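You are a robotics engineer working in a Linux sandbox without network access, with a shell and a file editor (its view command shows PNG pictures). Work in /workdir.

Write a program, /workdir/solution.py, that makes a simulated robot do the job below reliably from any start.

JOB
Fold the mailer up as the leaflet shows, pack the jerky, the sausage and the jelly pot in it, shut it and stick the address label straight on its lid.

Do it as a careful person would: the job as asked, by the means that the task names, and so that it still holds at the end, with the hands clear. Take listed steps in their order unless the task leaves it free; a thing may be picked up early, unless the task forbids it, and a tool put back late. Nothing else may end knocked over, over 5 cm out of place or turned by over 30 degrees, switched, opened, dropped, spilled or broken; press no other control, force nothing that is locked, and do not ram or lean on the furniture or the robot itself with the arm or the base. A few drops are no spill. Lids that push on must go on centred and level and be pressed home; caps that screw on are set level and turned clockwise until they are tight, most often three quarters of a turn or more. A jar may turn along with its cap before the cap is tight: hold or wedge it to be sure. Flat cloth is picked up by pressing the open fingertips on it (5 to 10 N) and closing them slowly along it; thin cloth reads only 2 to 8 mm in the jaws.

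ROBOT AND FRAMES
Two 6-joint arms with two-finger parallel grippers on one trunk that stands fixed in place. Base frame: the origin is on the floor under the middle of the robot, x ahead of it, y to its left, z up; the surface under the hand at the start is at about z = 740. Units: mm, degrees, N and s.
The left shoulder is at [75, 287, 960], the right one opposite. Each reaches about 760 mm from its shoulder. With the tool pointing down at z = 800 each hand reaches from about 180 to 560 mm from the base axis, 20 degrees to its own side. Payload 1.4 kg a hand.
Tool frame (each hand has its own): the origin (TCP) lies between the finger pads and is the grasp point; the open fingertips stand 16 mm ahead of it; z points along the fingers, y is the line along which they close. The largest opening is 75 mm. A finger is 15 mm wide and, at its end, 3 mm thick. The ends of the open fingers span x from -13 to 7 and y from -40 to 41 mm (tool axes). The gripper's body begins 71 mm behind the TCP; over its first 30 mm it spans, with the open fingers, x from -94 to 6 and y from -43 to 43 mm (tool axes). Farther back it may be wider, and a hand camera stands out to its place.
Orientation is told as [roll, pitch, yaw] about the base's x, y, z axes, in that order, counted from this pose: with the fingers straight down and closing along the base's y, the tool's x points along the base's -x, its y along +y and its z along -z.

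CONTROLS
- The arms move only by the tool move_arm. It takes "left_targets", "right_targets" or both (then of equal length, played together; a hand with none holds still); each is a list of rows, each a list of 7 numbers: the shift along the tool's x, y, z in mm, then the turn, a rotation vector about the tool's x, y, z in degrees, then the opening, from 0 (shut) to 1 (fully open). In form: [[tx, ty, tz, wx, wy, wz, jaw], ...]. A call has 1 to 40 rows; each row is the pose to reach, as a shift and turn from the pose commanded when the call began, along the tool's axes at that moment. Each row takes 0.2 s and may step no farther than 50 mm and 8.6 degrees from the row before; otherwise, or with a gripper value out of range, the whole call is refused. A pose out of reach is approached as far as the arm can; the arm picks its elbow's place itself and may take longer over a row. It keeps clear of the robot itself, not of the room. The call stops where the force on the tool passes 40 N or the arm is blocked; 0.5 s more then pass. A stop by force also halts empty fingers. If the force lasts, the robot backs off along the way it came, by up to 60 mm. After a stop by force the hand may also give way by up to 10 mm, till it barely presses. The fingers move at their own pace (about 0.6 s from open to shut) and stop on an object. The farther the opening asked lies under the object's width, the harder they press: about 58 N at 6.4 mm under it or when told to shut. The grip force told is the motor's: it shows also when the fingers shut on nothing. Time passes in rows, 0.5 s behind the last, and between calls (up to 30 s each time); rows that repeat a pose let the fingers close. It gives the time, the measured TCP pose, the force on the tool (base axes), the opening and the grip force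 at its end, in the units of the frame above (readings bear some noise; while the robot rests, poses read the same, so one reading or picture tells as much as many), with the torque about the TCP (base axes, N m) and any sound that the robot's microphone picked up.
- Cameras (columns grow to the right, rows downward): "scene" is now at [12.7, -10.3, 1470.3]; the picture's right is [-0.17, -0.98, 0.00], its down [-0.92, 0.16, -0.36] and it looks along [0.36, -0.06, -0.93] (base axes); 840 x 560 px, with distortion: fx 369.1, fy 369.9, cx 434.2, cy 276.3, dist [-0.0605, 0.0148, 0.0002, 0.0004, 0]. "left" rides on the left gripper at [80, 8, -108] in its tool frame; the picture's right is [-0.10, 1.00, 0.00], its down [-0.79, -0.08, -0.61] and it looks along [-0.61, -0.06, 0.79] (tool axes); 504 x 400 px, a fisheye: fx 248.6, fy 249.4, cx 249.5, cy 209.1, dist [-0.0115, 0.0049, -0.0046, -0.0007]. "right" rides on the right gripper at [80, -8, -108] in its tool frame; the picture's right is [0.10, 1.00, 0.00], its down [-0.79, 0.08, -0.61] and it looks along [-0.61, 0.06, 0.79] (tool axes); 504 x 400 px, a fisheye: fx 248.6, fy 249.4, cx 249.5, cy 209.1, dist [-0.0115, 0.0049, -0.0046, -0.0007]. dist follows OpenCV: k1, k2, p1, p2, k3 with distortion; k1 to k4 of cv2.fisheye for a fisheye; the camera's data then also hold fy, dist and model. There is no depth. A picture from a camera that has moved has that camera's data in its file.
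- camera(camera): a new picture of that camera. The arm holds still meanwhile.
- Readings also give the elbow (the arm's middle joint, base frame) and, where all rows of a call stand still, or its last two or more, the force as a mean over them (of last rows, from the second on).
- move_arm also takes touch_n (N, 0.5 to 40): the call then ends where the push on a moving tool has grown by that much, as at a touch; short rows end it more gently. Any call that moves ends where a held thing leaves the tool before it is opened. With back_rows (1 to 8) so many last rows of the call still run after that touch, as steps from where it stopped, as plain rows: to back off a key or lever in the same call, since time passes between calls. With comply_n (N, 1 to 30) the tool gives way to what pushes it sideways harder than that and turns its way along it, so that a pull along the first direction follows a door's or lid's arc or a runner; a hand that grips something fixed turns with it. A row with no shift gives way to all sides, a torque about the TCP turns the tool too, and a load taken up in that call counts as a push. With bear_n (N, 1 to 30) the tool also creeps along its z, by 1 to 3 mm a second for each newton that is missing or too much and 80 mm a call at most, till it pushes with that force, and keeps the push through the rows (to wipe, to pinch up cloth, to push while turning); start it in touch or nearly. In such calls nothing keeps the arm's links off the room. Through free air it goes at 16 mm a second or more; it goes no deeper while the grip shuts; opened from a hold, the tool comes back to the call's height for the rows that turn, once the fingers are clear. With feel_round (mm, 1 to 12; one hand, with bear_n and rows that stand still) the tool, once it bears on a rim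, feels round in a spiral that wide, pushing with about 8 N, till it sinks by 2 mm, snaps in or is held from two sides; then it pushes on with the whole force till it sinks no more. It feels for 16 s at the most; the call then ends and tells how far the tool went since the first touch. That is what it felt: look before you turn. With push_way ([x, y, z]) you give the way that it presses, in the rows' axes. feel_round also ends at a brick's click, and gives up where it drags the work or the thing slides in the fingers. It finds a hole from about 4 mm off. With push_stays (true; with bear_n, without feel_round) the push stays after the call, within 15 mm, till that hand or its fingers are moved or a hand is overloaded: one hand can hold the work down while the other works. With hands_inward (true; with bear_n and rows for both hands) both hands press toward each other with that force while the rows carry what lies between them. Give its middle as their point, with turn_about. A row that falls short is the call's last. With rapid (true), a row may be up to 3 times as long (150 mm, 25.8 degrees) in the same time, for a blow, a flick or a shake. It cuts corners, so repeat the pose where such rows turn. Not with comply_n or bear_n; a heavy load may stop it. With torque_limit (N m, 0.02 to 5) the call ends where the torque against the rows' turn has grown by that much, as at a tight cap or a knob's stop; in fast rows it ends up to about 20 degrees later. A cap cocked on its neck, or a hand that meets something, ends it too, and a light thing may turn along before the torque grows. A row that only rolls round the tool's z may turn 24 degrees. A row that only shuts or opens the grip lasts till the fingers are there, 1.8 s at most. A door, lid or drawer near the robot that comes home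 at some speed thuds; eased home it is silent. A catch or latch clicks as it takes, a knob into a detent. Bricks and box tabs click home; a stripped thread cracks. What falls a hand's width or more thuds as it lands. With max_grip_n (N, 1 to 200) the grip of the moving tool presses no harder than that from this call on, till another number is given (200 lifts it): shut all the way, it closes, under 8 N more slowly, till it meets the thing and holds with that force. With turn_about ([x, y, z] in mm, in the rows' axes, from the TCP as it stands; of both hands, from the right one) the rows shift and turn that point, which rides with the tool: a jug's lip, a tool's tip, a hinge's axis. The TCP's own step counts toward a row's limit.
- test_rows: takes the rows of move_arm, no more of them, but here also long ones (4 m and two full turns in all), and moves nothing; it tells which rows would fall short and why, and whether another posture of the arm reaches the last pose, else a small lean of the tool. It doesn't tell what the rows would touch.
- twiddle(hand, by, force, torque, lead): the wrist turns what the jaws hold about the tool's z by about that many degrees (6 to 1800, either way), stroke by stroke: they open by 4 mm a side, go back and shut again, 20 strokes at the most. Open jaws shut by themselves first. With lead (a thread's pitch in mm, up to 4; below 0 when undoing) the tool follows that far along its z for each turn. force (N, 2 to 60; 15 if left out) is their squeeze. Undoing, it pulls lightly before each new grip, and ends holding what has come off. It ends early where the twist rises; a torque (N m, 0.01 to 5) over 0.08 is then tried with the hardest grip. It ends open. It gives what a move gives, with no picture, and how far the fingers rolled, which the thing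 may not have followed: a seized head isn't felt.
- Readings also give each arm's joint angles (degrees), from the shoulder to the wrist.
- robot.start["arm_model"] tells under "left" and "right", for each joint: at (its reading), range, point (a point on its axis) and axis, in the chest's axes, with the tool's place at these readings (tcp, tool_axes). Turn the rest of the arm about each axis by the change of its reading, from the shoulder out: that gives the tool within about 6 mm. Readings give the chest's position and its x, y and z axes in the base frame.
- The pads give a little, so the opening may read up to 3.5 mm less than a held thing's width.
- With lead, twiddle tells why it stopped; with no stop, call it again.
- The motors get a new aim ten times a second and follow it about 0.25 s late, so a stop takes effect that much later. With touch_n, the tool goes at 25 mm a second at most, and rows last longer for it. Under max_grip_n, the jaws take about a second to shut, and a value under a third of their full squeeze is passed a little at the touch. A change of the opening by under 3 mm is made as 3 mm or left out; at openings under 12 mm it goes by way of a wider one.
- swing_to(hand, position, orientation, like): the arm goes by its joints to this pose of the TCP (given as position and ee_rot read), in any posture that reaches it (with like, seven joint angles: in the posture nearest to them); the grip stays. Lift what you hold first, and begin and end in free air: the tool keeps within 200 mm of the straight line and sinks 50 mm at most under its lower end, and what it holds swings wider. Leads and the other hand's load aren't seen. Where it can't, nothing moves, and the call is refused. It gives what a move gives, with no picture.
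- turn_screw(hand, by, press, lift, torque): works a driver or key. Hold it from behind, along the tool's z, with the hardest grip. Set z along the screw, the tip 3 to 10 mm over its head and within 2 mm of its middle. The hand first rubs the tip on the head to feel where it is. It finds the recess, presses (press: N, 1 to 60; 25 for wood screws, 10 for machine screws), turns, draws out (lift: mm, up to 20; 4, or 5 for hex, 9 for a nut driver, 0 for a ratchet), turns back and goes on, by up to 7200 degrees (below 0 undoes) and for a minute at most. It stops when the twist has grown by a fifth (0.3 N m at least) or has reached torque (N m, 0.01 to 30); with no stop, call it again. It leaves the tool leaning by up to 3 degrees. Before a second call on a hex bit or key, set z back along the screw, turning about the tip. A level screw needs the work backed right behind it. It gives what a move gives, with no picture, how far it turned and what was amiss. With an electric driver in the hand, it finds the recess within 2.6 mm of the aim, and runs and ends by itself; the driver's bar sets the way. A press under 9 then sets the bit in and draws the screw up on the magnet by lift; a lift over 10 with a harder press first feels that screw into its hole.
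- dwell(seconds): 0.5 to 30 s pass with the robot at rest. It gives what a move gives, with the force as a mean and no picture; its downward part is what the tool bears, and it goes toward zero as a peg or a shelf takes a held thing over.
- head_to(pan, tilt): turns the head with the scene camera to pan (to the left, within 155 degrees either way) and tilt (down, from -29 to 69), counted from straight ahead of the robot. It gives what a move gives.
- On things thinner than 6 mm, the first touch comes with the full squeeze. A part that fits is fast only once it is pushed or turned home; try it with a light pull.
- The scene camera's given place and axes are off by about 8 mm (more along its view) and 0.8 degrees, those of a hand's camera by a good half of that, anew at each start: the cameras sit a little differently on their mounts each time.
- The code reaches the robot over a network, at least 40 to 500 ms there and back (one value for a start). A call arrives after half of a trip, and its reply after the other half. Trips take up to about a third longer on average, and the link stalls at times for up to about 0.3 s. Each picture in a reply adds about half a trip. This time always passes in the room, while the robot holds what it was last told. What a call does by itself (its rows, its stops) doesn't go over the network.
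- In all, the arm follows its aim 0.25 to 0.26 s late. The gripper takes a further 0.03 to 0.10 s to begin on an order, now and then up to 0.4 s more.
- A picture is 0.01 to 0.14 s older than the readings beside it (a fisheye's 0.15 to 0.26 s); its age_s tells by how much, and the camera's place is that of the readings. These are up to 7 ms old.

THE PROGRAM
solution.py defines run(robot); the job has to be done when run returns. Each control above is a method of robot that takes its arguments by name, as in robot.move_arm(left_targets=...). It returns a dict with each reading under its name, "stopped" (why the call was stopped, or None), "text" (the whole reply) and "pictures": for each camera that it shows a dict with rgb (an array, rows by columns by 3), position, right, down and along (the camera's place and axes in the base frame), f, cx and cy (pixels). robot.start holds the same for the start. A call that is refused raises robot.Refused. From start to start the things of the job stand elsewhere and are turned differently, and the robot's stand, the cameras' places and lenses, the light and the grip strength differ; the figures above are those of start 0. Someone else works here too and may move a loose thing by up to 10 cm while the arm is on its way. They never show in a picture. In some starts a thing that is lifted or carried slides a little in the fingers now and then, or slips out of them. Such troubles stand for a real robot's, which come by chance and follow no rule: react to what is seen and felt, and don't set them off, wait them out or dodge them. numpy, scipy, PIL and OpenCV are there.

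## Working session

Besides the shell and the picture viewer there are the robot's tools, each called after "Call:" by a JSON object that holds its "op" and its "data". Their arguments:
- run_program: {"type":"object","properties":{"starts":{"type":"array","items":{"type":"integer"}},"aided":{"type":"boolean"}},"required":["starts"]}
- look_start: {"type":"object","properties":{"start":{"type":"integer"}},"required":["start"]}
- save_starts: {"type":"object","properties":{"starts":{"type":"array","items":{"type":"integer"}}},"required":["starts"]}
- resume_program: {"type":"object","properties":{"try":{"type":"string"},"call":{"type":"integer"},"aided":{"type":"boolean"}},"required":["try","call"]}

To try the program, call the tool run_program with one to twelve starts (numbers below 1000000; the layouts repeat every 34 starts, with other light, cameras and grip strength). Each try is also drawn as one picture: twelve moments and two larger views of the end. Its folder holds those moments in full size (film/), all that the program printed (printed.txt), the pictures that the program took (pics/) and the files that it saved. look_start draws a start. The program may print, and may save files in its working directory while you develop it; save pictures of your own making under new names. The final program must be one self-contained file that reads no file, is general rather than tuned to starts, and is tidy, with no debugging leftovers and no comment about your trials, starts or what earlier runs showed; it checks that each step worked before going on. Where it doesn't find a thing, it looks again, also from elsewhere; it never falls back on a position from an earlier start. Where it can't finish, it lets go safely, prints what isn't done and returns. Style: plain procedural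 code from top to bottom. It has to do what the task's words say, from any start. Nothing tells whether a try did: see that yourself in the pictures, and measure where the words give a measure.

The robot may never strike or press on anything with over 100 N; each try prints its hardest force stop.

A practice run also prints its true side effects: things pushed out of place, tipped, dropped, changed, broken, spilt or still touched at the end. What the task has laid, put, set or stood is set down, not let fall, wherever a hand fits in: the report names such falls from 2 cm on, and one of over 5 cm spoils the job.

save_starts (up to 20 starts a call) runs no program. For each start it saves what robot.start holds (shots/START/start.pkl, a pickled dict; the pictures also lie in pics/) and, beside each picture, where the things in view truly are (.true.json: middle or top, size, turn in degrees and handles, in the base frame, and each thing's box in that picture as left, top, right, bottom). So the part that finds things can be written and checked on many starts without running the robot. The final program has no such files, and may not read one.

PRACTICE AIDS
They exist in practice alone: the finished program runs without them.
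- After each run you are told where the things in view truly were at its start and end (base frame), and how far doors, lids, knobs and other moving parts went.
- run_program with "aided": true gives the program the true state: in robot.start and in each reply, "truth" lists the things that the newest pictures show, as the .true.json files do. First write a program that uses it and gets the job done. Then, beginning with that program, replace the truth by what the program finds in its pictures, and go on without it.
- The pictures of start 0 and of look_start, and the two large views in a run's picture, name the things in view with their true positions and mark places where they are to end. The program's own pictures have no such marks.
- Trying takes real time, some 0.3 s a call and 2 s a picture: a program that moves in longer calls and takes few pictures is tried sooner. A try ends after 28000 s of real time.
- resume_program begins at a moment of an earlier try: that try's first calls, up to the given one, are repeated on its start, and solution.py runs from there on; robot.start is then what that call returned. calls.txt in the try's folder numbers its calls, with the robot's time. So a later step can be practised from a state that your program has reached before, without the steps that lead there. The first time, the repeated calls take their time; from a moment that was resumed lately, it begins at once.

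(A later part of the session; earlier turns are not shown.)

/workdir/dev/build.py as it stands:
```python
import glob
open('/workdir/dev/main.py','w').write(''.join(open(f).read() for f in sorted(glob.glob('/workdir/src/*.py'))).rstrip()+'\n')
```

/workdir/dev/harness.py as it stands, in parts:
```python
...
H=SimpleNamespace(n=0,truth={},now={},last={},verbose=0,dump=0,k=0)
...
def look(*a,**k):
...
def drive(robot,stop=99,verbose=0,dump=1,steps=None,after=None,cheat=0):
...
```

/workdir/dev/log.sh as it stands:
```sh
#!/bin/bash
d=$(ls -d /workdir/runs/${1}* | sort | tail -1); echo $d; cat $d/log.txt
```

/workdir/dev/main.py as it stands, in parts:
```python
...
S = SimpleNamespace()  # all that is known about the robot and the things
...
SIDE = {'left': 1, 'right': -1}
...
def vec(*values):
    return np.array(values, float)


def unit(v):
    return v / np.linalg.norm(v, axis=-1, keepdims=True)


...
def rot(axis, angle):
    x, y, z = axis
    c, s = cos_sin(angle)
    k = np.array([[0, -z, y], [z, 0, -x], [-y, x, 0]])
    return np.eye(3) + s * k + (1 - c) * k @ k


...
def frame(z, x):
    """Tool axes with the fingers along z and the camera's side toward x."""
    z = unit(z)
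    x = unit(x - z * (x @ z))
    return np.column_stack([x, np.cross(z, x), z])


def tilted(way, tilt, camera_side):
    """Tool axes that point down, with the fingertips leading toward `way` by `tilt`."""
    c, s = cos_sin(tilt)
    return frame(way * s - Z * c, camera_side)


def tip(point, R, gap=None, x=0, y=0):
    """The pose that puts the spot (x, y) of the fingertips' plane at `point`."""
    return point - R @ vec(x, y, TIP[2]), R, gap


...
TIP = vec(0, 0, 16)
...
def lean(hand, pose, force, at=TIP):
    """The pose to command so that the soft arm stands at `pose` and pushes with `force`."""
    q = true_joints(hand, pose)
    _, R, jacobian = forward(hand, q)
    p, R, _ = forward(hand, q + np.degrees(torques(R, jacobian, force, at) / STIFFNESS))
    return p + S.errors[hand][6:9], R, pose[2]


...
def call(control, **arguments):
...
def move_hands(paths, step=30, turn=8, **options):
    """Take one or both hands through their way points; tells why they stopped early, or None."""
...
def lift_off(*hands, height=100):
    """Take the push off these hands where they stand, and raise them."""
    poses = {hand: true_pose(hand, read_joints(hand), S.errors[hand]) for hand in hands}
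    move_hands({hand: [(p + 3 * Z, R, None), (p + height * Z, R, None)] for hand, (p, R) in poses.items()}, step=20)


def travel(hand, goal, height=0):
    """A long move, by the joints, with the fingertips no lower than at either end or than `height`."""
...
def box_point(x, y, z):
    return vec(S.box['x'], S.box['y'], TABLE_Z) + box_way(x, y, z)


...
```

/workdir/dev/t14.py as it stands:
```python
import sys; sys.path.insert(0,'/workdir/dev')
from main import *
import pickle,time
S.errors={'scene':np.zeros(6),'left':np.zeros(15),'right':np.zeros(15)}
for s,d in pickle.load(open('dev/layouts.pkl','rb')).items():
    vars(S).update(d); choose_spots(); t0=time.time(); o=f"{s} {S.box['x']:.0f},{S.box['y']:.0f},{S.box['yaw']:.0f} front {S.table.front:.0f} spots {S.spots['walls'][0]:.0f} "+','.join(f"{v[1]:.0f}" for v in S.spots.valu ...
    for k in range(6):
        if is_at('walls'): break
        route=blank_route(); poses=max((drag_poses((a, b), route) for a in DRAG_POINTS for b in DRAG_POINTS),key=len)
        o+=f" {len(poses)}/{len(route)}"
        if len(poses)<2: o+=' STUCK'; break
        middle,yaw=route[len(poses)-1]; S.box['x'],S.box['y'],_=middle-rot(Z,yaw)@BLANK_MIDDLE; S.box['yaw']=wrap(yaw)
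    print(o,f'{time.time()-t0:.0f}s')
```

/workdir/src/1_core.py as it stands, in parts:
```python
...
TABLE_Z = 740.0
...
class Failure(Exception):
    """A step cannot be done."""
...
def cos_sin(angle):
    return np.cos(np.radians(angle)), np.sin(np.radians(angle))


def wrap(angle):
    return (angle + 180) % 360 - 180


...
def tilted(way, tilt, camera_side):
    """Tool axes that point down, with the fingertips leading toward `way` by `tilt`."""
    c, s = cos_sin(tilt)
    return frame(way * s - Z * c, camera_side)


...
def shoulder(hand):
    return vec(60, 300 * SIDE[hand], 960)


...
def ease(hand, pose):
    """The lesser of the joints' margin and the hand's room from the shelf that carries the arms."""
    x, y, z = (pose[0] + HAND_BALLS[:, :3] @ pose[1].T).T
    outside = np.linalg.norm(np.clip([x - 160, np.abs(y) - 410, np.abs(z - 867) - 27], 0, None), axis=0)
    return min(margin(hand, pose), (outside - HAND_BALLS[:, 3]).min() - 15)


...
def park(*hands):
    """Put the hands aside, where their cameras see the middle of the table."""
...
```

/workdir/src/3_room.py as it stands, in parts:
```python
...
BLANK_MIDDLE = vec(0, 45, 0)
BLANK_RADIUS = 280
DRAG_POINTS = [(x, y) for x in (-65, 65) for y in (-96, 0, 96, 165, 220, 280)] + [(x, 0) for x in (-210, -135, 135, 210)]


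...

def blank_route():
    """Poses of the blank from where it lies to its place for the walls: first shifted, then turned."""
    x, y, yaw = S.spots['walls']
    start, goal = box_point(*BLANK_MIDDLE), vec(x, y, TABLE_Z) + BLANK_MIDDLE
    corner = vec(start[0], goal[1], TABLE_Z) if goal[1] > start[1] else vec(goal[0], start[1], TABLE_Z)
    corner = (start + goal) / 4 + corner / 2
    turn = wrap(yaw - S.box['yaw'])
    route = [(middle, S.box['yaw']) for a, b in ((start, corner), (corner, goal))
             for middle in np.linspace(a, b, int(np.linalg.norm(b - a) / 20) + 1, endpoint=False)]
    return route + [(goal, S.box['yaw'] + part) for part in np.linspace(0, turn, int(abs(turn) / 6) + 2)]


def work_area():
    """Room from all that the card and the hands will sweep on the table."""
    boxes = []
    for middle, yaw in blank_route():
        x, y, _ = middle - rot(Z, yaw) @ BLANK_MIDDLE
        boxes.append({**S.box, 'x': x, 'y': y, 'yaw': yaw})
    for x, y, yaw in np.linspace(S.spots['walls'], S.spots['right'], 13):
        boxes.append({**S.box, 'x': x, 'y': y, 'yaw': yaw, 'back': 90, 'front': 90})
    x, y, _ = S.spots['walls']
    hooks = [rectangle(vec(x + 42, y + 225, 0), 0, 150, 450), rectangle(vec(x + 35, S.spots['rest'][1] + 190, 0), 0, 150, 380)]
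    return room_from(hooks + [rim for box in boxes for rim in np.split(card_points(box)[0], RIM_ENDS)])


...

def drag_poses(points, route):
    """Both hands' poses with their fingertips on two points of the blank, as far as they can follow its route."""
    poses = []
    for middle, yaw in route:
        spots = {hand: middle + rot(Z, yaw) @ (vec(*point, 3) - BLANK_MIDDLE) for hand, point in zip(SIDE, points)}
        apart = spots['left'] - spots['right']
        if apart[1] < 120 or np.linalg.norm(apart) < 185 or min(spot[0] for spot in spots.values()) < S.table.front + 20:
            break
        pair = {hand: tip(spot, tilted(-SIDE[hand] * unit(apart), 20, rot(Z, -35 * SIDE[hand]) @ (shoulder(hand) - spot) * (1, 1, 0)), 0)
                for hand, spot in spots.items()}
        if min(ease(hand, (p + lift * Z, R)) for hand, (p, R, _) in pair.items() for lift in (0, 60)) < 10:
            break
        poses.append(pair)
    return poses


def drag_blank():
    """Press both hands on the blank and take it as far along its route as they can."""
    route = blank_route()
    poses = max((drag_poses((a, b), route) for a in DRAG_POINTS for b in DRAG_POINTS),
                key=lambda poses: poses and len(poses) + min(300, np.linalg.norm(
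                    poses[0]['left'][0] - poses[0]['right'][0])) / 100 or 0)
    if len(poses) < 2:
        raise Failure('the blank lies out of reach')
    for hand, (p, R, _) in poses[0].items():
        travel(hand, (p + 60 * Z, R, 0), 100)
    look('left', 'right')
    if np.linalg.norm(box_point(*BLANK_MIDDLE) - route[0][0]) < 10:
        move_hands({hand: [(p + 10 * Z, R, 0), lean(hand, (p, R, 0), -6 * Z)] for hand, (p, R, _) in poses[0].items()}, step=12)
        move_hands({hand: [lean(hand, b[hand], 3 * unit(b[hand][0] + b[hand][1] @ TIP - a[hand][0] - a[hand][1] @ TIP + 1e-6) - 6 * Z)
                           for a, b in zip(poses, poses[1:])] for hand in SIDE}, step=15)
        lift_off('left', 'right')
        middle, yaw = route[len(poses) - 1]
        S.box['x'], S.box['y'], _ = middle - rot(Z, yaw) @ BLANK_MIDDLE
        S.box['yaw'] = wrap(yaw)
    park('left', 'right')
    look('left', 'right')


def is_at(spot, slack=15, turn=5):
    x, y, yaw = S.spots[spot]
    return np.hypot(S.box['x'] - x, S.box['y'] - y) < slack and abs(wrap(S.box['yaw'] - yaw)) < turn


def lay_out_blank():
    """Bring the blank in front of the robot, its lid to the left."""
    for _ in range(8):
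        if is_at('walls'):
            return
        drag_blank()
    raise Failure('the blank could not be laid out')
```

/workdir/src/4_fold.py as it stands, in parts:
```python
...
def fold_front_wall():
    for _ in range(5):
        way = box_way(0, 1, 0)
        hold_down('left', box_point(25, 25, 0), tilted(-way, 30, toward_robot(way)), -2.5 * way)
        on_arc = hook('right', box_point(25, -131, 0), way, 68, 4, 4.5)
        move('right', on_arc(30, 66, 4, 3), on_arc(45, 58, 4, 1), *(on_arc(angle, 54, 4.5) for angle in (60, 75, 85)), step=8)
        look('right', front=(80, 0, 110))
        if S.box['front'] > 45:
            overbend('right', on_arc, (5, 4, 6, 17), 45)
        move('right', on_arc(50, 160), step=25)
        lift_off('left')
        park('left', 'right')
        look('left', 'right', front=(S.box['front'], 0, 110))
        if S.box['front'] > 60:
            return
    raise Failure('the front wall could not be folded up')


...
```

```bash
cd /workdir && dev/log.sh
```

```text
/workdir/runs/077_start22
== 2 laying out the blank call 85 t134 real 0
  90 LOOK drag_blank:1062 d0.000 0.2s err 3.2,3.7,0.7 
  92 drag_blank:1065 M364,-18,0 y-80 t0 l[-91 -71  5]g0 r[51 64 4]g0
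  98 LOOK drag_blank:1072 d0.000 0.9s err 3.9,4.7,0.0 
  103 LOOK drag_blank:1062 d0.000 0.2s err 2.7,5.2,-0.1 
  105 drag_blank:1065 M356,-10,1 y-57 t0 l[-108  23  4]g0 r[110 71  4]g0
  111 LOOK drag_blank:1072 d0.000 0.3s err 3.6,4.6,0.3 
  116 LOOK drag_blank:1062 d0.000 0.2s err 2.8,4.5,0.4 
  118 drag_blank:1065 M370,-25,1 y-18 t0 l[-139  46  4]g0 r[151  9  4]g0
  124 LOOK drag_blank:1072 d0.000 0.3s err 4.2,6.5,0.7 
  129 LOOK drag_blank:1062 d0.000 0.2s err 2.6,5.8,0.6 
  131 drag_blank:1065 M378,-29,1 y-9 t0 l[-95 135  4]g0 r[102 -80  4]g0
  137 LOOK drag_blank:1072 d0.000 0.1s err 3.4,5.6,0.5 
  142 LOOK drag_blank:1062 d0.000 0.2s err 2.1,4.9,0.6 
  144 drag_blank:1065 M381,-31,1 y-6 t0 l[-81 156  4]g0 r[ 80 -92  4]g0
  150 LOOK drag_blank:1072 d0.000 0.2s err 3.1,6.2,0.5 
  155 LOOK drag_blank:1062 d0.001 0.2s err 2.3,5.2,0.7 
  157 drag_blank:1065 M383,-32,1 y-4 t0 l[-78 161  4]g0 r[ 72 -94  4]g0
  163 LOOK drag_blank:1072 d0.000 0.2s err 3.0,6.3,0.0 
== 3 folding up the front wall call 163 t262 real 153
  186 hook:1153 F=2 r[ 27 -132  4]g0
  199 creep_to_edge:1137 F=0 r[ 27 -132  2]g0
  206 LOOK fold_front_wall:1181 d0.000 0.2s err 1.5,5.9,0.1 F=6/1
  213 LOOK fold_front_wall:1187 d0.000 0.2s err 3.0,6.4,0.0 F=-0/1
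  235 hook:1153 F=3 r[ 27 -132  3]g0
  236 hook:1154 F=1 r[ 24 -143  5]g0
  249 hook:1159 F=12 r[ 27 -129  15]g0
  250 hook:1160 F=18 r[ 27 -128  21]g0
  251 fold_front_wall:1180 M386,-23,0 y-3 t0 F=71 r[ 25 -71 50]g0
  253 LOOK fold_front_wall:1181 d0.000 0.2s err 1.4,6.8,-0.1 F=67/71
  254 overbend:1168 F=122 r[ 20 -41 37]g0
  255 overbend:1169 F=143 lfe=-17 rfe=-17 r[ 20 -31 26]g0
  256 overbend:1170 F=148 lfe=-30 rfe=-30 
  257 overbend:1171 F=88 lfe=-14 rfe=-14 r[ 22 -122  20]g0
  264 LOOK fold_front_wall:1187 d0.001 0.2s err 2.9,6.7,-0.1 F=84/88 lfe=-0/-14 rfe=0/-14
== 4 folding up the back wall call 264 t434 real 362
  285 hook:1153 B=5 lid=4 l[ 1 309 33]g0
  286 hook:1154 B=0 lid=-0 l[ 0 323 34]g0
  299 hook:1159 B=5 lid=5 l[ 0 307 33]g0
  300 hook:1160 B=11 lid=10 tf=3 l[ 1 294 82]g0
  301 fold_back_wall:1199 B=65 lid=9 tf=-1 l[ 1 108 127]g0
  302 fold_back_wall:1201 B=80 lid=0 l[-2 67 47]g0
  304 LOOK fold_back_wall:1202 d0.007 0.2s err 3.5,0.6,0.3 B=77/80 lid=4/0
  305 overbend:1168 B=114 lid=-13 l[ 0 49 31]g0
  306 overbend:1169 B=138 lid=-46 lbe=-6 rbe=-6 l[-1 37 20]g0
  307 overbend:1170 B=142 lid=-51 lbe=-17 rbe=-17 
  308 overbend:1171 B=78 lid=-27 lbe=-5 rbe=-5 l[ 0 116 19]g0
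  315 LOOK fold_back_wall:1208 d0.000 0.3s err 3.5,4.4,0.2 B=76/78 lid=-24/-27 lbe=-0/-5 rbe=-0/-5
```

```bash
cd /workdir && cat > solution.py <<'EOF'
import sys; sys.path.insert(0,'/workdir/dev')
from harness import *
import main
def stroke(tilt,cam,gap,N,step,turn,pts=((-135,0),(135,0)),ff=.5):
    m=H.truth['mailer']; S.box.update(x=m['centre'][0]+3,y=m['centre'][1]+5,yaw=m['yaw']); y0=m['yaw']
    poses=[]
    for a in np.linspace(0,turn,7):
        sp={h:box_point(0,0,3)+rot(Z,y0+a)@vec(*p,0) for h,p in zip(SIDE,pts)}; ap=unit(sp['left']-sp['right'])
        poses.append({h:tip(p,tilted(-SIDE[h]*ap,tilt,SIDE[h]*ap if cam else np.cross(Z,ap)),gap) for h,p in sp.items()})
    move_hands({h:[(p+25*Z,R,g),(p+8*Z,R,g),lean(h,(p,R,g),-N*Z)] for h,(p,R,g) in poses[0].items()},step=12)
    move_hands({h:[lean(h,b[h],ff*N*unit(b[h][0]+b[h][1]@TIP-a[h][0]-a[h][1]@TIP)-N*Z) for a,b in zip(poses,poses[1:])] for h in SIDE},step=step)
    lift_off('left','right',height=25); call('camera',camera='scene')
    print('RES',tilt,cam,gap,N,step,turn,'->',H.truth['mailer']['yaw']-y0)
def exp():
    for h in SIDE: travel(h,tip(box_point(-135*SIDE[h],0,100),frame(-Z,-X),0))
    t=25
    for a in ((20,0,0,6,15),(0,0,0,6,15),(15,1,0,6,15),(0,0,30,6,15),(0,0,0,12,15),(0,0,0,3,15),(0,0,0,6,4),(35,1,0,6,15),(20,0,0,14,15)):
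        stroke(*a,25 if H.truth['mailer']['yaw']<-92 else -25)
def run(robot): drive(robot,stop=2,after=exp,dump=0)
EOF
```

```text
(no output)
```

Call:
{"op": "resume_program", "data": {"try": "076_start22", "call": 85, "aided": true}}

```text
start 22: the program ran to its end; ended at 216 s after 38 calls; force stops 0; side effects: none; picture: runs/078_start22/film.png
truly, at the start (base frame, mm): mailer middle [369.0, -66.0, 741.0], turned -97.0 degrees; jerky middle [688.0, 123.0, 750.0], turned 118.0 degrees; mailer inside top [373.0, -67.0, 743.0], turned -97.0 degrees; sausage middle [394.0, 423.0, 758.0], turned -101.0 degrees; jelly pot middle [535.0, 221.0, 759.0], turned 132.0 degrees; address label middle [440.0, -423.0, 815.0], turned -92.0 degrees; mailer front wall middle [274.0, -55.0, 741.0], turned to 0.0 degrees (shut 90.0, open 0.0); mailer right front ear middle [260.0, -180.0, 741.0], turned to -0.0 degrees (shut 90.0, open 0.0); mailer right outer wall middle [353.0, -201.0, 741.0], turned to 0.0 degrees (shut 90.0, open 0.0); mailer right wall top middle [349.0, -239.0, 741.0], turned to 0.0 degrees (shut 90.0, open 0.0); mailer back wall middle [464.0, -78.0, 741.0], turned to -0.0 degrees (shut 90.0, open 0.0); mailer left front ear middle [290.0, 69.0, 741.0], turned to -0.0 degrees (shut 90.0, open 0.0); mailer right back ear middle [448.0, -202.0, 741.0], turned to 0.0 degrees (shut 90.0, open 0.0); mailer left outer wall middle [385.0, 68.0, 741.0], turned to 0.0 degrees (shut 90.0, open 0.0); mailer left inner wall middle [394.0, 143.0, 741.0], turned to 0.0 degrees (shut 90.0, open 0.0); mailer right inner wall middle [344.0, -276.0, 741.0], turned to 0.0 degrees (shut 90.0, open 0.0)
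truly, at the end (base frame, mm): mailer middle [384.0, -62.0, 742.0], turned -78.0 degrees; jerky middle [688.0, 123.0, 750.0], turned 118.0 degrees; mailer inside top [388.0, -61.0, 743.0], turned -78.0 degrees; sausage middle [397.0, 471.0, 758.0], turned -176.0 degrees; jelly pot middle [551.0, 301.0, 759.0], turned 132.0 degrees; address label middle [440.0, -423.0, 815.0], turned -92.0 degrees; mailer right outer wall middle [412.0, -195.0, 741.0], turned to -0.0 degrees (shut 90.0, open 0.0); mailer left outer wall middle [356.0, 71.0, 741.0], turned to -0.0 degrees (shut 90.0, open 0.0); mailer right wall top middle [420.0, -232.0, 742.0], turned to 0.2 degrees (shut 90.0, open 0.0); mailer left wall top middle [348.0, 108.0, 742.0], turned to 0.2 degrees (shut 90.0, open 0.0); mailer left inner wall middle [341.0, 144.0, 742.0], turned to 0.0 degrees (shut 90.0, open 0.0); mailer left front ear middle [266.0, 41.0, 742.0], turned to 0.0 degrees (shut 90.0, open 0.0); mailer right inner wall middle [428.0, -268.0, 742.0], turned to 0.1 degrees (shut 90.0, open 0.0); mailer right back ear middle [503.0, -165.0, 742.0], turned to 0.0 degrees (shut 90.0, open 0.0); mailer right front ear middle [317.0, -204.0, 742.0], turned to 0.0 degrees (shut 90.0, open 0.0); mailer left back ear middle [451.0, 80.0, 742.0], turned to 0.0 degrees (shut 90.0, open 0.0)
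truly, parts that move: mailer front wall turns from 90 (shut) to 0 (open) degrees: 0 at the start, 0 to 0 on the way, 0 at the end; mailer right front ear turns from 90 (shut) to 0 (open) degrees: -0 at the start, -0 to -0 on the way, 0 at the end; mailer right outer wall turns from 90 (shut) to 0 (open) degrees: 0 at the start, 0 to 0 on the way, -0 at the end; mailer right wall top turns from 90 (shut) to 0 (open) degrees: 0 at the start, 0 to 0.2 on the way, 0.2 at the end; mailer back wall turns from 90 (shut) to 0 (open) degrees: -0 at the start, -0 to -0 on the way, -0 at the end; mailer left front ear turns from 90 (shut) to 0 (open) degrees: -0 at the start, -0 to -0 on the way, 0 at the end; mailer right back ear turns from 90 (shut) to 0 (open) degrees: 0 at the start, 0 to 0 on the way, 0 at the end; mailer left outer wall turns from 90 (shut) to 0 (open) degrees: 0 at the start, 0 to 0 on the way, -0 at the end
checkpoint 0.9 2 85
2@85 real 103s
```

```bash
cd /workdir && dev/log.sh
```

```text
/workdir/runs/078_start22
  89  M373,-66,0 y-80 t0 l[-125 -58  3]g0 r[124 59  3]g0
RES 20 0 0 6 15 25 -> 17.0
  93  M373,-67,0 y-95 t0 l[-120  58  3]g0 r[124 -55  4]g0
RES 0 0 0 6 15 -25 -> -15.0
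  97  M377,-67,0 y-81 t0 l[-122 -54  4]g0 r[122 55  5]g0
RES 15 1 0 6 15 25 -> 14.0
  101  M376,-69,0 y-96 t0 l[-119  58  2]g31 r[124 -53  4]g31
RES 0 0 30 6 15 -25 -> -15.0
  105  M378,-67,0 y-79 t0 l[-122 -61  3]g0 r[121 57  3]g0
RES 0 0 0 12 15 25 -> 18.0
  109  M377,-66,0 y-89 t0 l[-120  59  3]g0 r[123 -51  4]g0
RES 0 0 0 3 15 -25 -> -11.0
  113  M378,-67,0 y-107 t0 l[-121  62  2]g0 r[124 -53  4]g0
RES 0 0 0 6 4 -25 -> -18.0
  117  M381,-64,0 y-95 t0 l[-124 -52  5]g0 r[125 45  7]g0
RES 35 1 0 6 15 25 -> 12.0
  121  M384,-62,0 y-78 t0 l[-129 -67  0]g0 r[124 62  2]g0
RES 20 0 0 14 15 25 -> 17.0
```

```bash
cd /workdir && python - <<'EOF'
p='src/3_room.py'; s=open(p).read()
a=s.index('def blank_route():'); b=s.index('def work_area():')
s=s[:a]+'''def blank_route():
    """Poses of the blank's middle from where it lies to its place for the walls: first shifted, then turned."""
    x, y, yaw = S.spots['walls']
    start, goal = box_point(*BLANK_MIDDLE), vec(x, y, TABLE_Z) + BLANK_MIDDLE
    corner = vec(start[0], goal[1], TABLE_Z) if goal[1] > start[1] else vec(goal[0], start[1], TABLE_Z)
    corner = (start + goal) / 4 + corner / 2
    turn = wrap(yaw - S.box['yaw'])
    route = [(middle, S.box['yaw']) for a, b in ((start, corner), (corner, goal))
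             for middle in np.linspace(a, b, int(np.linalg.norm(b - a) / 20) + 1, endpoint=False)]
    return route + [(goal, S.box['yaw'] + part) for part in np.linspace(0, turn, int(abs(turn) / 6) + 2)]


'''+s[b:]
a=s.index('def drag_poses(points, route):'); b=s.index('def is_at(')
s=s[:a]+'''def drag_poses(points, route):
    """Both hands' poses with their fingertips on two points of the blank, as far as they can follow its route.

    The fingertips creep on the card, so they go farther than it is meant to.
    """
    poses, (first_middle, first_yaw) = [], route[0]
    for middle, yaw in route:
        middle, yaw = middle + CREEP * (middle - first_middle), yaw + CREEP * (yaw - first_yaw)
        spots = {hand: middle + rot(Z, yaw) @ (vec(*point, 3) - BLANK_MIDDLE) for hand, point in zip(SIDE, points)}
        apart, nearest = spots['left'] - spots['right'], min(spot[0] for spot in spots.values())
        if apart[1] < 120 or np.linalg.norm(apart) < 185 or nearest < S.table.front + 20:
            break
        pair = {hand: tip(spot, tilted(-SIDE[hand] * unit(apart), 20, rot(Z, -35 * SIDE[hand]) @ (shoulder(hand) - spot)), 0)
                for hand, spot in spots.items()}
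        if min(ease(hand, (p + lift * Z, R)) for hand, (p, R, _) in pair.items() for lift in (0, 70)) < 10:
            break
        poses.append(pair)
    return poses


def drag_blank():
    """Press both hands on the blank and take it as far along its route as they can."""
    route = blank_route()
    pairs = sorted(((a, b) for a in DRAG_POINTS for b in DRAG_POINTS), key=lambda pair: -np.hypot(*np.subtract(*pair)))
    poses = max((drag_poses(pair, route) for pair in pairs), key=len)
    if len(poses) < 2:
        raise Failure('the blank lies out of reach')
    move_hands({hand: [(p + 70 * Z, R, 0)] for hand, (p, R, _) in poses[0].items()}, step=40)
    move_hands({hand: [(p + 10 * Z, R, 0), lean(hand, (p, R, 0), -10 * Z)] for hand, (p, R, _) in poses[0].items()}, step=15)
    for hand in SIDE:
        points = np.array([p + R @ TIP for p, R, _ in (pair[hand] for pair in poses)])
        for pair, way in zip(poses[1:], unit(np.diff(points, axis=0) + 1e-6)):
            pair[hand] = lean(hand, pair[hand], 5 * way - 10 * Z)
    move_hands({hand: [pair[hand] for pair in poses[1:]] for hand in SIDE}, step=15)
    lift_off('left', 'right', height=70)
    middle, yaw = route[len(poses) - 1]
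    S.box['x'], S.box['y'], _ = middle - rot(Z, yaw) @ BLANK_MIDDLE
    S.box['yaw'] = wrap(yaw)


'''+s[b:]
s=s.replace("BLANK_RADIUS = 280\n","BLANK_RADIUS = 280\nCREEP = .35\n")
a=s.index('def lay_out_blank():')
s=s[:a]+'''def lay_out_blank():
    """Bring the blank in front of the robot, its lid to the left."""
    park('left', 'right')
    for _ in range(14):
        look('left', 'right')
        if is_at('walls'):
            return park('left', 'right')
        drag_blank()
    raise Failure('the blank could not be laid out')


'''
open(p,'w').write(s)
p='src/1_core.py'; s=open(p).read()
s=s.replace("""    c, s = cos_sin(tilt)
    return frame(way * s - Z * c, camera_side)""","""    c, s = cos_sin(tilt)
    return frame(way * s - Z * c, camera_side * (1, 1, 0))""")
open(p,'w').write(s)
p='src/4_fold.py'; s=open(p).read()
s=s.replace("""        look('left', 'right', front=(S.box['front'], 0, 110))""","""        S.box['left front ear'] = S.box['right front ear'] = -12 * (S.box['front'] > 45)
        look('left', 'right', front=(S.box['front'], 0, 110))""")
open(p,'w').write(s)
EOF
python dev/build.py; python dev/t14.py | awk '{print NF-8}' | sort | uniq -c;  python dev/t14.py | grep STUCK
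cat > solution.py <<'EOF'
import sys; sys.path.insert(0,'/workdir/dev')
from harness import *
def run(robot): drive(robot,stop=10,cheat=1)
EOF
```

```text
      5 2
      5 3
     11 4
     11 5
      1 6
      1 7
```

Call:
{"op": "run_program", "data": {"starts": [4,17,31], "aided": true}}

```text
start 4: the program ran to its end; ended at 902 s after 524 calls; force stops 1, the hardest at 41 N; side effects: parcel box is still touched; picture: runs/079_start4/film.png
truly, at the start (base frame, mm): mailer middle [367.0, 103.0, 741.0], turned -165.0 degrees; jerky middle [301.0, 339.0, 750.0], turned 35.0 degrees; mailer inside top [368.0, 99.0, 743.0], turned -165.0 degrees; sausage middle [457.0, 437.0, 758.0], turned 39.0 degrees; jelly pot middle [333.0, 439.0, 759.0], turned 72.0 degrees; address label middle [386.0, -324.0, 815.0], turned -109.0 degrees; label feeder middle [425.0, -337.0, 777.0], turned -109.0 degrees; mailer front wall middle [343.0, 195.0, 741.0], turned to 0.0 degrees (shut 90.0, open 0.0); mailer left front ear middle [465.0, 226.0, 741.0], turned to -0.0 degrees (shut 90.0, open 0.0); mailer right front ear middle [223.0, 163.0, 741.0], turned to -0.0 degrees (shut 90.0, open 0.0); mailer tuck flap middle [438.0, -169.0, 741.0], turned to -0.0 degrees (shut 90.0, open 0.0); mailer right lid wing middle [304.0, -111.0, 741.0], turned to 0.0 degrees (shut 90.0, open 0.0); mailer left outer wall middle [499.0, 137.0, 741.0], turned to 0.0 degrees (shut 90.0, open 0.0); mailer right outer wall middle [236.0, 69.0, 741.0], turned to -0.0 degrees (shut 90.0, open 0.0); mailer left wall top middle [535.0, 146.0, 741.0], turned to 0.0 degrees (shut 90.0, open 0.0); mailer right wall top middle [200.0, 59.0, 741.0], turned to -0.0 degrees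 (shut 90.0, open 0.0)
truly, at the end (base frame, mm): mailer middle [399.0, 141.0, 741.0], turned -75.0 degrees; jerky middle [237.0, 466.0, 750.0], turned 80.0 degrees; mailer inside top [403.0, 142.0, 743.0], turned -75.0 degrees; sausage middle [453.0, 517.0, 758.0], turned -7.0 degrees; jelly pot middle [312.0, 568.0, 759.0], turned 72.0 degrees; address label middle [386.0, -324.0, 815.0], turned -109.0 degrees; mailer front wall middle [339.0, 125.0, 776.0], turned to 89.2 degrees (shut 90.0, open 0.0); mailer left outer wall middle [363.0, 272.0, 742.0], turned to 0.1 degrees (shut 90.0, open 0.0); mailer left front ear middle [298.0, 242.0, 775.0], turned to -18.9 degrees (shut 90.0, open 0.0); mailer back wall middle [465.0, 160.0, 775.0], turned to 77.7 degrees (shut 90.0, open 0.0); mailer right front ear middle [371.0, 4.0, 775.0], turned to -3.7 degrees (shut 90.0, open 0.0); mailer right back ear middle [464.0, 63.0, 780.0], turned to 99.3 degrees (shut 90.0, open 0.0); mailer left back ear middle [432.0, 280.0, 774.0], turned to -0.9 degrees (shut 90.0, open 0.0); mailer right lid wing middle [538.0, 60.0, 857.0], turned to 1.2 degrees (shut 90.0, open 0.0); mailer left wall top middle [353.0, 308.0, 742.0], turned to 0.1 degrees (shut 90.0, open 0.0); mailer right outer wall middle [435.0, 11.0, 741.0], turned to -0.0 degrees (shut 90.0, open 0.0)
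truly, parts that move: mailer front wall turns from 90 (shut) to 0 (open) degrees: 0 at the start, 0 to 149.5 on the way, 89.2 at the end; mailer left front ear turns from 90 (shut) to 0 (open) degrees: -0 at the start, -38.6 to 0.1 on the way, -18.9 at the end; mailer right front ear turns from 90 (shut) to 0 (open) degrees: -0 at the start, -38.6 to 6.7 on the way, -3.7 at the end; mailer tuck flap turns from 90 (shut) to 0 (open) degrees: -0 at the start, -2.7 to 3.6 on the way, -1.4 at the end; mailer right lid wing turns from 90 (shut) to 0 (open) degrees: 0 at the start, 0 to 1.3 on the way, 1.2 at the end; mailer left outer wall turns from 90 (shut) to 0 (open) degrees: 0 at the start, 0 to 0.2 on the way, 0.1 at the end; mailer right outer wall turns from 90 (shut) to 0 (open) degrees: -0 at the start, -0.3 to 2.9 on the way, -0 at the end; mailer left wall top turns from 90 (shut) to 0 (open) degrees: 0 at the start, 0 to 0.2 on the way, 0.1 at the end
0@0 1@51 2@88 3@132 4@181 5@292 6@312 7@342 FAILURE the right side could not be lifted real 1147s

start 17: the program ran to its end; ended at 936 s after 461 calls; force stops 4, the hardest at 60 N; side effects: none; picture: runs/079_start17/film.png
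truly, at the start (base frame, mm): mailer middle [416.0, -15.0, 741.0], turned -80.0 degrees; jerky middle [565.0, 290.0, 750.0], turned 145.0 degrees; mailer inside top [420.0, -14.0, 743.0], turned -80.0 degrees; sausage middle [371.0, 314.0, 758.0], turned -15.0 degrees; jelly pot middle [398.0, 399.0, 759.0], turned -57.0 degrees; address label middle [595.0, -261.0, 815.0], turned -126.0 degrees; mailer left inner wall middle [381.0, 193.0, 741.0], turned to 0.0 degrees (shut 90.0, open 0.0); mailer left wall top middle [387.0, 156.0, 741.0], turned to 0.0 degrees (shut 90.0, open 0.0); mailer left outer wall middle [393.0, 119.0, 741.0], turned to 0.0 degrees (shut 90.0, open 0.0); mailer left front ear middle [302.0, 93.0, 741.0], turned to -0.0 degrees (shut 90.0, open 0.0); mailer left back ear middle [488.0, 124.0, 741.0], turned to 0.0 degrees (shut 90.0, open 0.0); mailer front wall middle [322.0, -31.0, 741.0], turned to 0.0 degrees (shut 90.0, open 0.0); mailer right inner wall middle [451.0, -222.0, 741.0], turned to 0.0 degrees (shut 90.0, open 0.0); mailer right front ear middle [343.0, -154.0, 741.0], turned to -0.0 degrees (shut 90.0, open 0.0); mailer left lid wing middle [585.0, 131.0, 741.0], turned to 0.0 degrees (shut 90.0, open 0.0); mailer right wall top middle [445.0, -186.0, 741.0], turned to 0.0 degrees (shut 90.0, open 0.0)
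truly, at the end (base frame, mm): mailer middle [397.0, -16.0, 741.0], turned -91.0 degrees; jerky middle [478.0, 491.0, 750.0], turned 161.0 degrees; mailer inside top [401.0, -16.0, 743.0], turned -91.0 degrees; sausage middle [321.0, 471.0, 758.0], turned 75.0 degrees; jelly pot middle [400.0, 605.0, 759.0], turned -26.0 degrees; address label middle [595.0, -261.0, 815.0], turned -126.0 degrees; mailer right wall top middle [394.0, -163.0, 793.0], turned to 79.8 degrees (shut 90.0, open 0.0); mailer right front ear middle [319.0, -137.0, 773.0], turned to -20.5 degrees (shut 90.0, open 0.0); mailer left wall top middle [401.0, 129.0, 799.0], turned to 34.5 degrees (shut 90.0, open 0.0); mailer right inner wall middle [395.0, -128.0, 791.0], turned to 64.1 degrees (shut 90.0, open 0.0); mailer right outer wall middle [395.0, -141.0, 766.0], turned to 45.3 degrees (shut 90.0, open 0.0); mailer right lid wing middle [507.0, -132.0, 855.0], turned to 19.7 degrees (shut 90.0, open 0.0); mailer left inner wall middle [400.0, 97.0, 815.0], turned to 72.5 degrees (shut 90.0, open 0.0); mailer left outer wall middle [400.0, 107.0, 769.0], turned to 51.1 degrees (shut 90.0, open 0.0); mailer right back ear middle [479.0, -136.0, 772.0], turned to -42.1 degrees (shut 90.0, open 0.0); mailer left front ear middle [361.0, 87.0, 778.0], turned to 80.7 degrees (shut 90.0, open 0.0)
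truly, parts that move: mailer left inner wall turns from 90 (shut) to 0 (open) degrees: 0 at the start, 0 to 124.4 on the way, 72.5 at the end; mailer left wall top turns from 90 (shut) to 0 (open) degrees: 0 at the start, 0 to 64.1 on the way, 34.5 at the end; mailer left outer wall turns from 90 (shut) to 0 (open) degrees: 0 at the start, 0 to 90.4 on the way, 51.1 at the end; mailer left front ear turns from 90 (shut) to 0 (open) degrees: -0 at the start, -46.1 to 127.8 on the way, 80.7 at the end; mailer left back ear turns from 90 (shut) to 0 (open) degrees: 0 at the start, -78.8 to 0 on the way, -45.5 at the end; mailer front wall turns from 90 (shut) to 0 (open) degrees: 0 at the start, 0 to 151.5 on the way, 82.1 at the end; mailer right inner wall turns from 90 (shut) to 0 (open) degrees: 0 at the start, 0 to 113.9 on the way, 64.1 at the end; mailer right front ear turns from 90 (shut) to 0 (open) degrees: -0 at the start, -46.1 to 5.5 on the way, -20.5 at the end
0@0 1@51 2@88 3@116 4@164 5@273 6@293 7@324 8@377 9@407 10@461 real 1171s

start 31: the program ran to its end; ended at 549 s after 282 calls; force stops 0; side effects: none; picture: runs/079_start31/film.png
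truly, at the start (base frame, mm): mailer middle [457.0, 99.0, 741.0], turned -110.0 degrees; jerky middle [498.0, 506.0, 750.0], turned 81.0 degrees; mailer inside top [461.0, 98.0, 743.0], turned -110.0 degrees; sausage middle [473.0, 377.0, 758.0], turned 160.0 degrees; jelly pot middle [412.0, 509.0, 759.0], turned -9.0 degrees; address label middle [421.0, -286.0, 815.0], turned -117.0 degrees; label feeder middle [457.0, -304.0, 777.0], turned -117.0 degrees; mailer right inner wall middle [387.0, -99.0, 741.0], turned to 0.0 degrees (shut 90.0, open 0.0); mailer right wall top middle [399.0, -64.0, 741.0], turned to 0.0 degrees (shut 90.0, open 0.0); mailer right outer wall middle [412.0, -28.0, 741.0], turned to 0.0 degrees (shut 90.0, open 0.0); mailer right back ear middle [505.0, -50.0, 741.0], turned to 0.0 degrees (shut 90.0, open 0.0); mailer right front ear middle [326.0, 13.0, 741.0], turned to -0.0 degrees (shut 90.0, open 0.0)
truly, at the end (base frame, mm): mailer middle [398.0, 134.0, 741.0], turned -74.0 degrees; jerky middle [534.0, 536.0, 750.0], turned -9.0 degrees; mailer inside top [402.0, 135.0, 743.0], turned -74.0 degrees; sausage middle [396.0, 615.0, 758.0], turned -168.0 degrees; jelly pot middle [414.0, 534.0, 759.0], turned -9.0 degrees; address label middle [421.0, -286.0, 815.0], turned -117.0 degrees; mailer left lid wing middle [486.0, 279.0, 848.0], turned to 0.1 degrees (shut 90.0, open 0.0); mailer left inner wall middle [341.0, 336.0, 742.0], turned to 0.0 degrees (shut 90.0, open 0.0); mailer left wall top middle [351.0, 300.0, 742.0], turned to -0.1 degrees (shut 90.0, open 0.0); label feeder middle [457.0, -304.0, 777.0], turned -117.0 degrees; mailer left back ear middle [438.0, 274.0, 772.0], turned to -14.3 degrees (shut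 90.0, open 0.0); mailer left front ear middle [288.0, 225.0, 774.0], turned to -40.5 degrees (shut 90.0, open 0.0); mailer left outer wall middle [361.0, 264.0, 742.0], turned to 0.0 degrees (shut 90.0, open 0.0); mailer lid middle [518.0, 168.0, 848.0], turned to -33.6 degrees (shut 90.0, open 0.0); mailer tuck flap middle [584.0, 186.0, 908.0], turned to -1.4 degrees (shut 90.0, open 0.0); mailer front wall middle [338.0, 116.0, 776.0], turned to 87.8 degrees (shut 90.0, open 0.0)
truly, parts that move: mailer right inner wall turns from 90 (shut) to 0 (open) degrees: 0 at the start, 0 to 0 on the way, -0 at the end; mailer right wall top turns from 90 (shut) to 0 (open) degrees: 0 at the start, 0 to 0.2 on the way, 0.2 at the end; mailer right outer wall turns from 90 (shut) to 0 (open) degrees: 0 at the start, 0 to 0.2 on the way, 0.2 at the end; mailer right back ear turns from 90 (shut) to 0 (open) degrees: 0 at the start, -29.5 to 0.1 on the way, -14.3 at the end; mailer right front ear turns from 90 (shut) to 0 (open) degrees: -0 at the start, -71.6 to -0 on the way, -40.5 at the end; mailer left front ear turns from 90 (shut) to 0 (open) degrees: -0 at the start, -71.6 to -0 on the way, -40.5 at the end; mailer left inner wall turns from 90 (shut) to 0 (open) degrees: 0 at the start, 0 to 0.1 on the way, 0 at the end; mailer left wall top turns from 90 (shut) to 0 (open) degrees: 0 at the start, -0.1 to 0 on the way, -0.1 at the end
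0@0 1@51 2@90 3@146 4@198 5@252 FAILURE the mailer could not be brought into place real 626s
```

```bash
cd /workdir; ls -d runs/08* runs/079*
```

```text
runs/079_start17
runs/079_start31
runs/079_start4ls: cannot access 'runs/08*': No such file or directory
```

```bash
cd /workdir; dev/log.sh 079_start4 | sed -n '/== 2/,$p' | cut -c1-200
```

```text
== 2 laying out the blank call 88 t141 real 129
  93 LOOK lay_out_blank:1086 d0.000 0.2s err 2.9,-2.6,-0.6 
  96 drag_blank:1070 M364,86,1 y-139 t0 l[ 67 -76  6]g0 r[ 0 140  5]g0
  100 LOOK lay_out_blank:1086 d0.000 0.3s err 3.2,-2.0,-0.3 
  103 drag_blank:1070 M347,80,1 y-107 t0 l[ -33 -101  4]g0 r[ 4 118  5]g0
  107 LOOK lay_out_blank:1086 d0.006 0.2s err 2.6,-1.9,-0.3 
  110 drag_blank:1070 M337,47,1 y-68 t0 l[-54  5  4]g0 r[127 131  4]g0
  114 LOOK lay_out_blank:1086 d0.003 0.2s err 2.0,-1.6,-0.3 
  117 drag_blank:1070 M367,13,1 y-16 t0 l[-121  30  5]g0 r[172 53  4]g0
  121 LOOK lay_out_blank:1086 d0.001 0.2s err 2.3,-1.9,-0.0 
  124 drag_blank:1070 M387,13,1 y-3 t0 l[-129 247  2]g0 r[103 -80  6]g0 left hand out of reach, approached as far as the arm can:row 19 (row 19: the arm would meet the robot's body; short by 9.0 mm an
  128 LOOK lay_out_blank:1086 d0.000 0.2s err 2.6,-1.1,0.1 
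== 3 folding up the front wall call 132 t216 real 239
  166 hook:1163 F=12 r[ 28 -128  15]g0
  167 hook:1164 F=19 r[ 28 -126  22]g0
  168 fold_front_wall:1184 M389,19,0 y-2 t0 F=76 r[ 27 -70 54]g0
  170 LOOK fold_front_wall:1185 d0.000 0.2s err 3.0,1.4,0.3 F=72/76
  171 overbend:1172 F=128 r[ 20 -39 37]g0
  172 overbend:1173 F=144 lfe=-19 rfe=-19 r[ 20 -31 27]g0
  173 overbend:1174 F=150 lfe=-39 rfe=-39 
  174 overbend:1175 F=89 lfe=-19 rfe=-19 r[ 21 -121  22]g0
  181 LOOK fold_front_wall:1192 d0.000 0.2s err 2.7,-0.9,-0.3 F=86/89
== 4 folding up the back wall call 181 t319 real 362
  200 hook:1157 B=4 lid=4 l[ 0 310 35]g0
  201 hook:1158 B=0 lid=-0 l[ -1 323 35]g0
  213 hook:1163 B=5 lid=5 l[ 1 307 36]g0
  214 hook:1164 B=11 lid=11 tf=4 l[ 1 294 85]g0
  215 fold_back_wall:1204 B=65 lid=9 tf=0 l[ 1 109 130]g0
  216 fold_back_wall:1206 B=82 lid=0 l[ 0 66 49]g0
  218 LOOK fold_back_wall:1207 d0.021 2.0s err 2.8,-2.3,-0.3 B=81/82 lid=1/0
  219 overbend:1172 B=113 lid=-14 l[ 5 45 32]g0
  220 overbend:1173 M389,12,0 y-1 t0 B=71 lid=-0 l[-2 52 1]g0
  222 overbend:1175 B=52 l[ 0 112 20]g0
  223 fold_back_wall:1210 B=49 l[ 1 296 93]g0
  229 LOOK fold_back_wall:1213 d0.000 0.2s err 2.7,-3.2,-0.1 B=49/49 lid=-1/-0
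  265 creep_to_edge:1141 B=52 l[ 3 269  1]g0
  267 creep_to_edge:1141 B=54 l[ 2 262  1]g0
  269 creep_to_edge:1141 B=55 l[ 4 255  2]g0
  272 hook:1163 B=49 l[ -2 232 42]g0
  274 fold_back_wall:1204 B=98 lid=3 l[ -1 42 134]g0
  275 fold_back_wall:1206 M389,10,0 y-1 t0 B=135 lid=-41 l[ 7 10 53]g0
  277 seen tf=-3
  277 LOOK fold_back_wall:1207 d0.017 0.2s err 3.8,-5.8,-1.4 B=110/135 lid=-0/-41
  278 overbend:1172 M389,6,0 y0 t0 B=136 lid=-44 lbe=-4 rbe=-4 l[ 5 8 51]g0 left hand out of reach, approached as far as the arm can:row 2 (row 2: the arm would meet the other arm; short by 8.0 mm and
  280 overbend:1173 B=141 lid=-49 lbe=-12 rbe=-12 l[ 5 5 47]g0 left hand out of reach, approached as far as the arm can:row 3 (row 3: the arm would meet the other arm; short by 7.0 mm and 1.0 degrees)
  282 overbend:1174 lbe=-14 rbe=-14 
  283 overbend:1175 lid=-51 l[ 5 3 46]g0 left hand out of reach, approached as far as the arm can:row 1 (row 1: the arm would meet the other arm; short by 15.0 mm and 1.0 degrees)
  285 fold_back_wall:1210 B=77 lid=-27 lbe=-1 rbe=-1 l[ -4 213 85]g0
  292 LOOK fold_back_wall:1213 d0.001 0.2s err 3.3,-2.5,-0.2 B=77/77 lid=-26/-27
== 5 turning call 292 t550 real 668
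  295 carry_to:1245 M388,2,0 y0 t0 r[-34 -64 38]g2
  296 carry_to:1246 M386,85,1 y-60 t0 B=72 r[-75 77 40]g2
  302 LOOK carry_to:1251 d0.010 0.3s err 2.1,-1.9,-0.1 F=92/89 B=72/72 lid=-29/-27
  306 carry_to:1246 M386,117,1 y-87 t0 r[-28 -56 39]g2
  312 LOOK carry_to:1251 d0.005 0.3s err 3.6,-1.9,-0.6 F=89/89 B=71/71 lid=-29/-27
== 6 folding in the right ears call 312 t596 real 719
  319 fold_ear:1280 B=57 rbe=167 r[73 58 19]g0
  321 fold_ear:1282 rbe=100 r[130 38 28]g0
  324 fold_ear:1279 M386,126,1 y-85 t0 F=107 rfe=7 r[132 -38 57]g0
  325 fold_ear:1280 M395,139,0 y-79 t0 F=75 rfe=-19 r[ 72 -37 17]g0
  327 fold_ear:1282 rfe=-6 r[135 -23 11]g0
  331 LOOK look_at_ears:1360 d0.012 0.8s err 1.6,-2.7,0.7 F=72/75 B=56/58 lid=-22/-27 rfe=-3/-6 rbe=94/99
  333 right_back_wall:1295 B=59 r[106 129 45]g0
  334 right_back_wall:1296 M400,142,0 y-75 t0 B=78 r[ 96 37 107]g0
  338 right_front_wall:1309 F=98 rfe=-4 r[ 79 -58 48]g0
  339 right_front_wall:1310 F=89 r[ 80 -96 106]g0
  342 LOOK look_at_ears:1360 d0.015 0.4s err 0.2,-2.7,-0.6 F=74/89 B=64/78 lid=-1/-25 lfe=-14/-19 rfe=144/-4 rbe=95/99
== 7 locking the right side call 342 t678 real 833
  375 hook:1163 ro=3 rt=7 ri=7 r[240 -7 23]g0
  376 hook:1164 rt=22 ri=14 r[227 -8 49]g0
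  377 raise_side:1318 ro=-0 r[ 97 -12 118]g0
  379 LOOK raise_side:1320 d0.013 0.2s err 2.8,-0.6,0.0 ro=1/-0 rt=9/22 ri=5/14
  380 hook:1151 rt=16 ri=-1 r[265 -7 91]g0
  398 hook:1157 ro=2 rt=24 ri=3 r[241 -7 23]g0
  399 hook:1158 ro=0 rt=18 ri=1 r[259 -10 18]g0
  404 creep_to_edge:1141 rt=19 r[251 -7  4]g0
  406 creep_to_edge:1141 rt=18 r[252 -6  2]g0
  408 hook:1163 ro=3 rt=21 r[235 -10 29]g0
  409 hook:1164 ro=-0 rt=17 r[228 -9 54]g0
  412 LOOK raise_side:1320 d0.013 0.2s err 2.5,-0.8,0.0 ro=1/-0 rt=11/17 ri=6/0
  430 hook:1157 ro=3 rt=25 ri=4 r[242 -7 22]g0
  431 hook:1158 ro=0 rt=18 ri=1 r[259 -7 22]g0
  447 hook:1163 ro=3 rt=23 ri=3 r[232 -9 28]g0
  448 hook:1164 rt=34 ri=7 r[224 -11 52]g0
  449 raise_side:1318 ro=-0 r[101 -13 120]g0
  451 LOOK raise_side:1320 d0.013 0.2s err 2.4,-0.9,0.1 ro=1/-0 rt=12/34 ri=5/7
  452 hook:1151 rt=17 ri=-0 r[265 -8 91]g0
  471 hook:1157 ro=3 rt=24 ri=3 r[242 -8 22]g0
  472 hook:1158 ro=0 rt=18 ri=1 r[260 -9 21]g0
  484 hook:1163 ro=3 rt=23 ri=3 r[231 -10 28]g0
  485 hook:1164 rt=34 ri=8 r[225 -10 54]g0
  486 raise_side:1318 ro=-0 r[101 -12 120]g0
  488 LOOK raise_side:1320 d0.013 0.2s err 2.4,-0.3,0.1 ro=1/-0 rt=11/34 ri=5/8
  489 hook:1151 rt=17 ri=-0 r[266 -6 92]g0
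  506 hook:1157 ro=2 rt=26 ri=4 r[241 -7 22]g0
  507 hook:1158 ro=0 rt=18 ri=1 r[258 -8 20]g0
  520 hook:1163 ro=3 rt=23 ri=3 r[231 -9 29]g0
  521 hook:1164 rt=34 ri=8 r[225 -9 54]g0
  522 raise_side:1318 ro=-0 r[101 -12 120]g0
  524 LOOK raise_side:1320 d0.013 0.2s err 2.3,-0.5,0.2 ro=1/-0 rt=11/34 ri=5/8
FAILURE the right side could not be lifted
```

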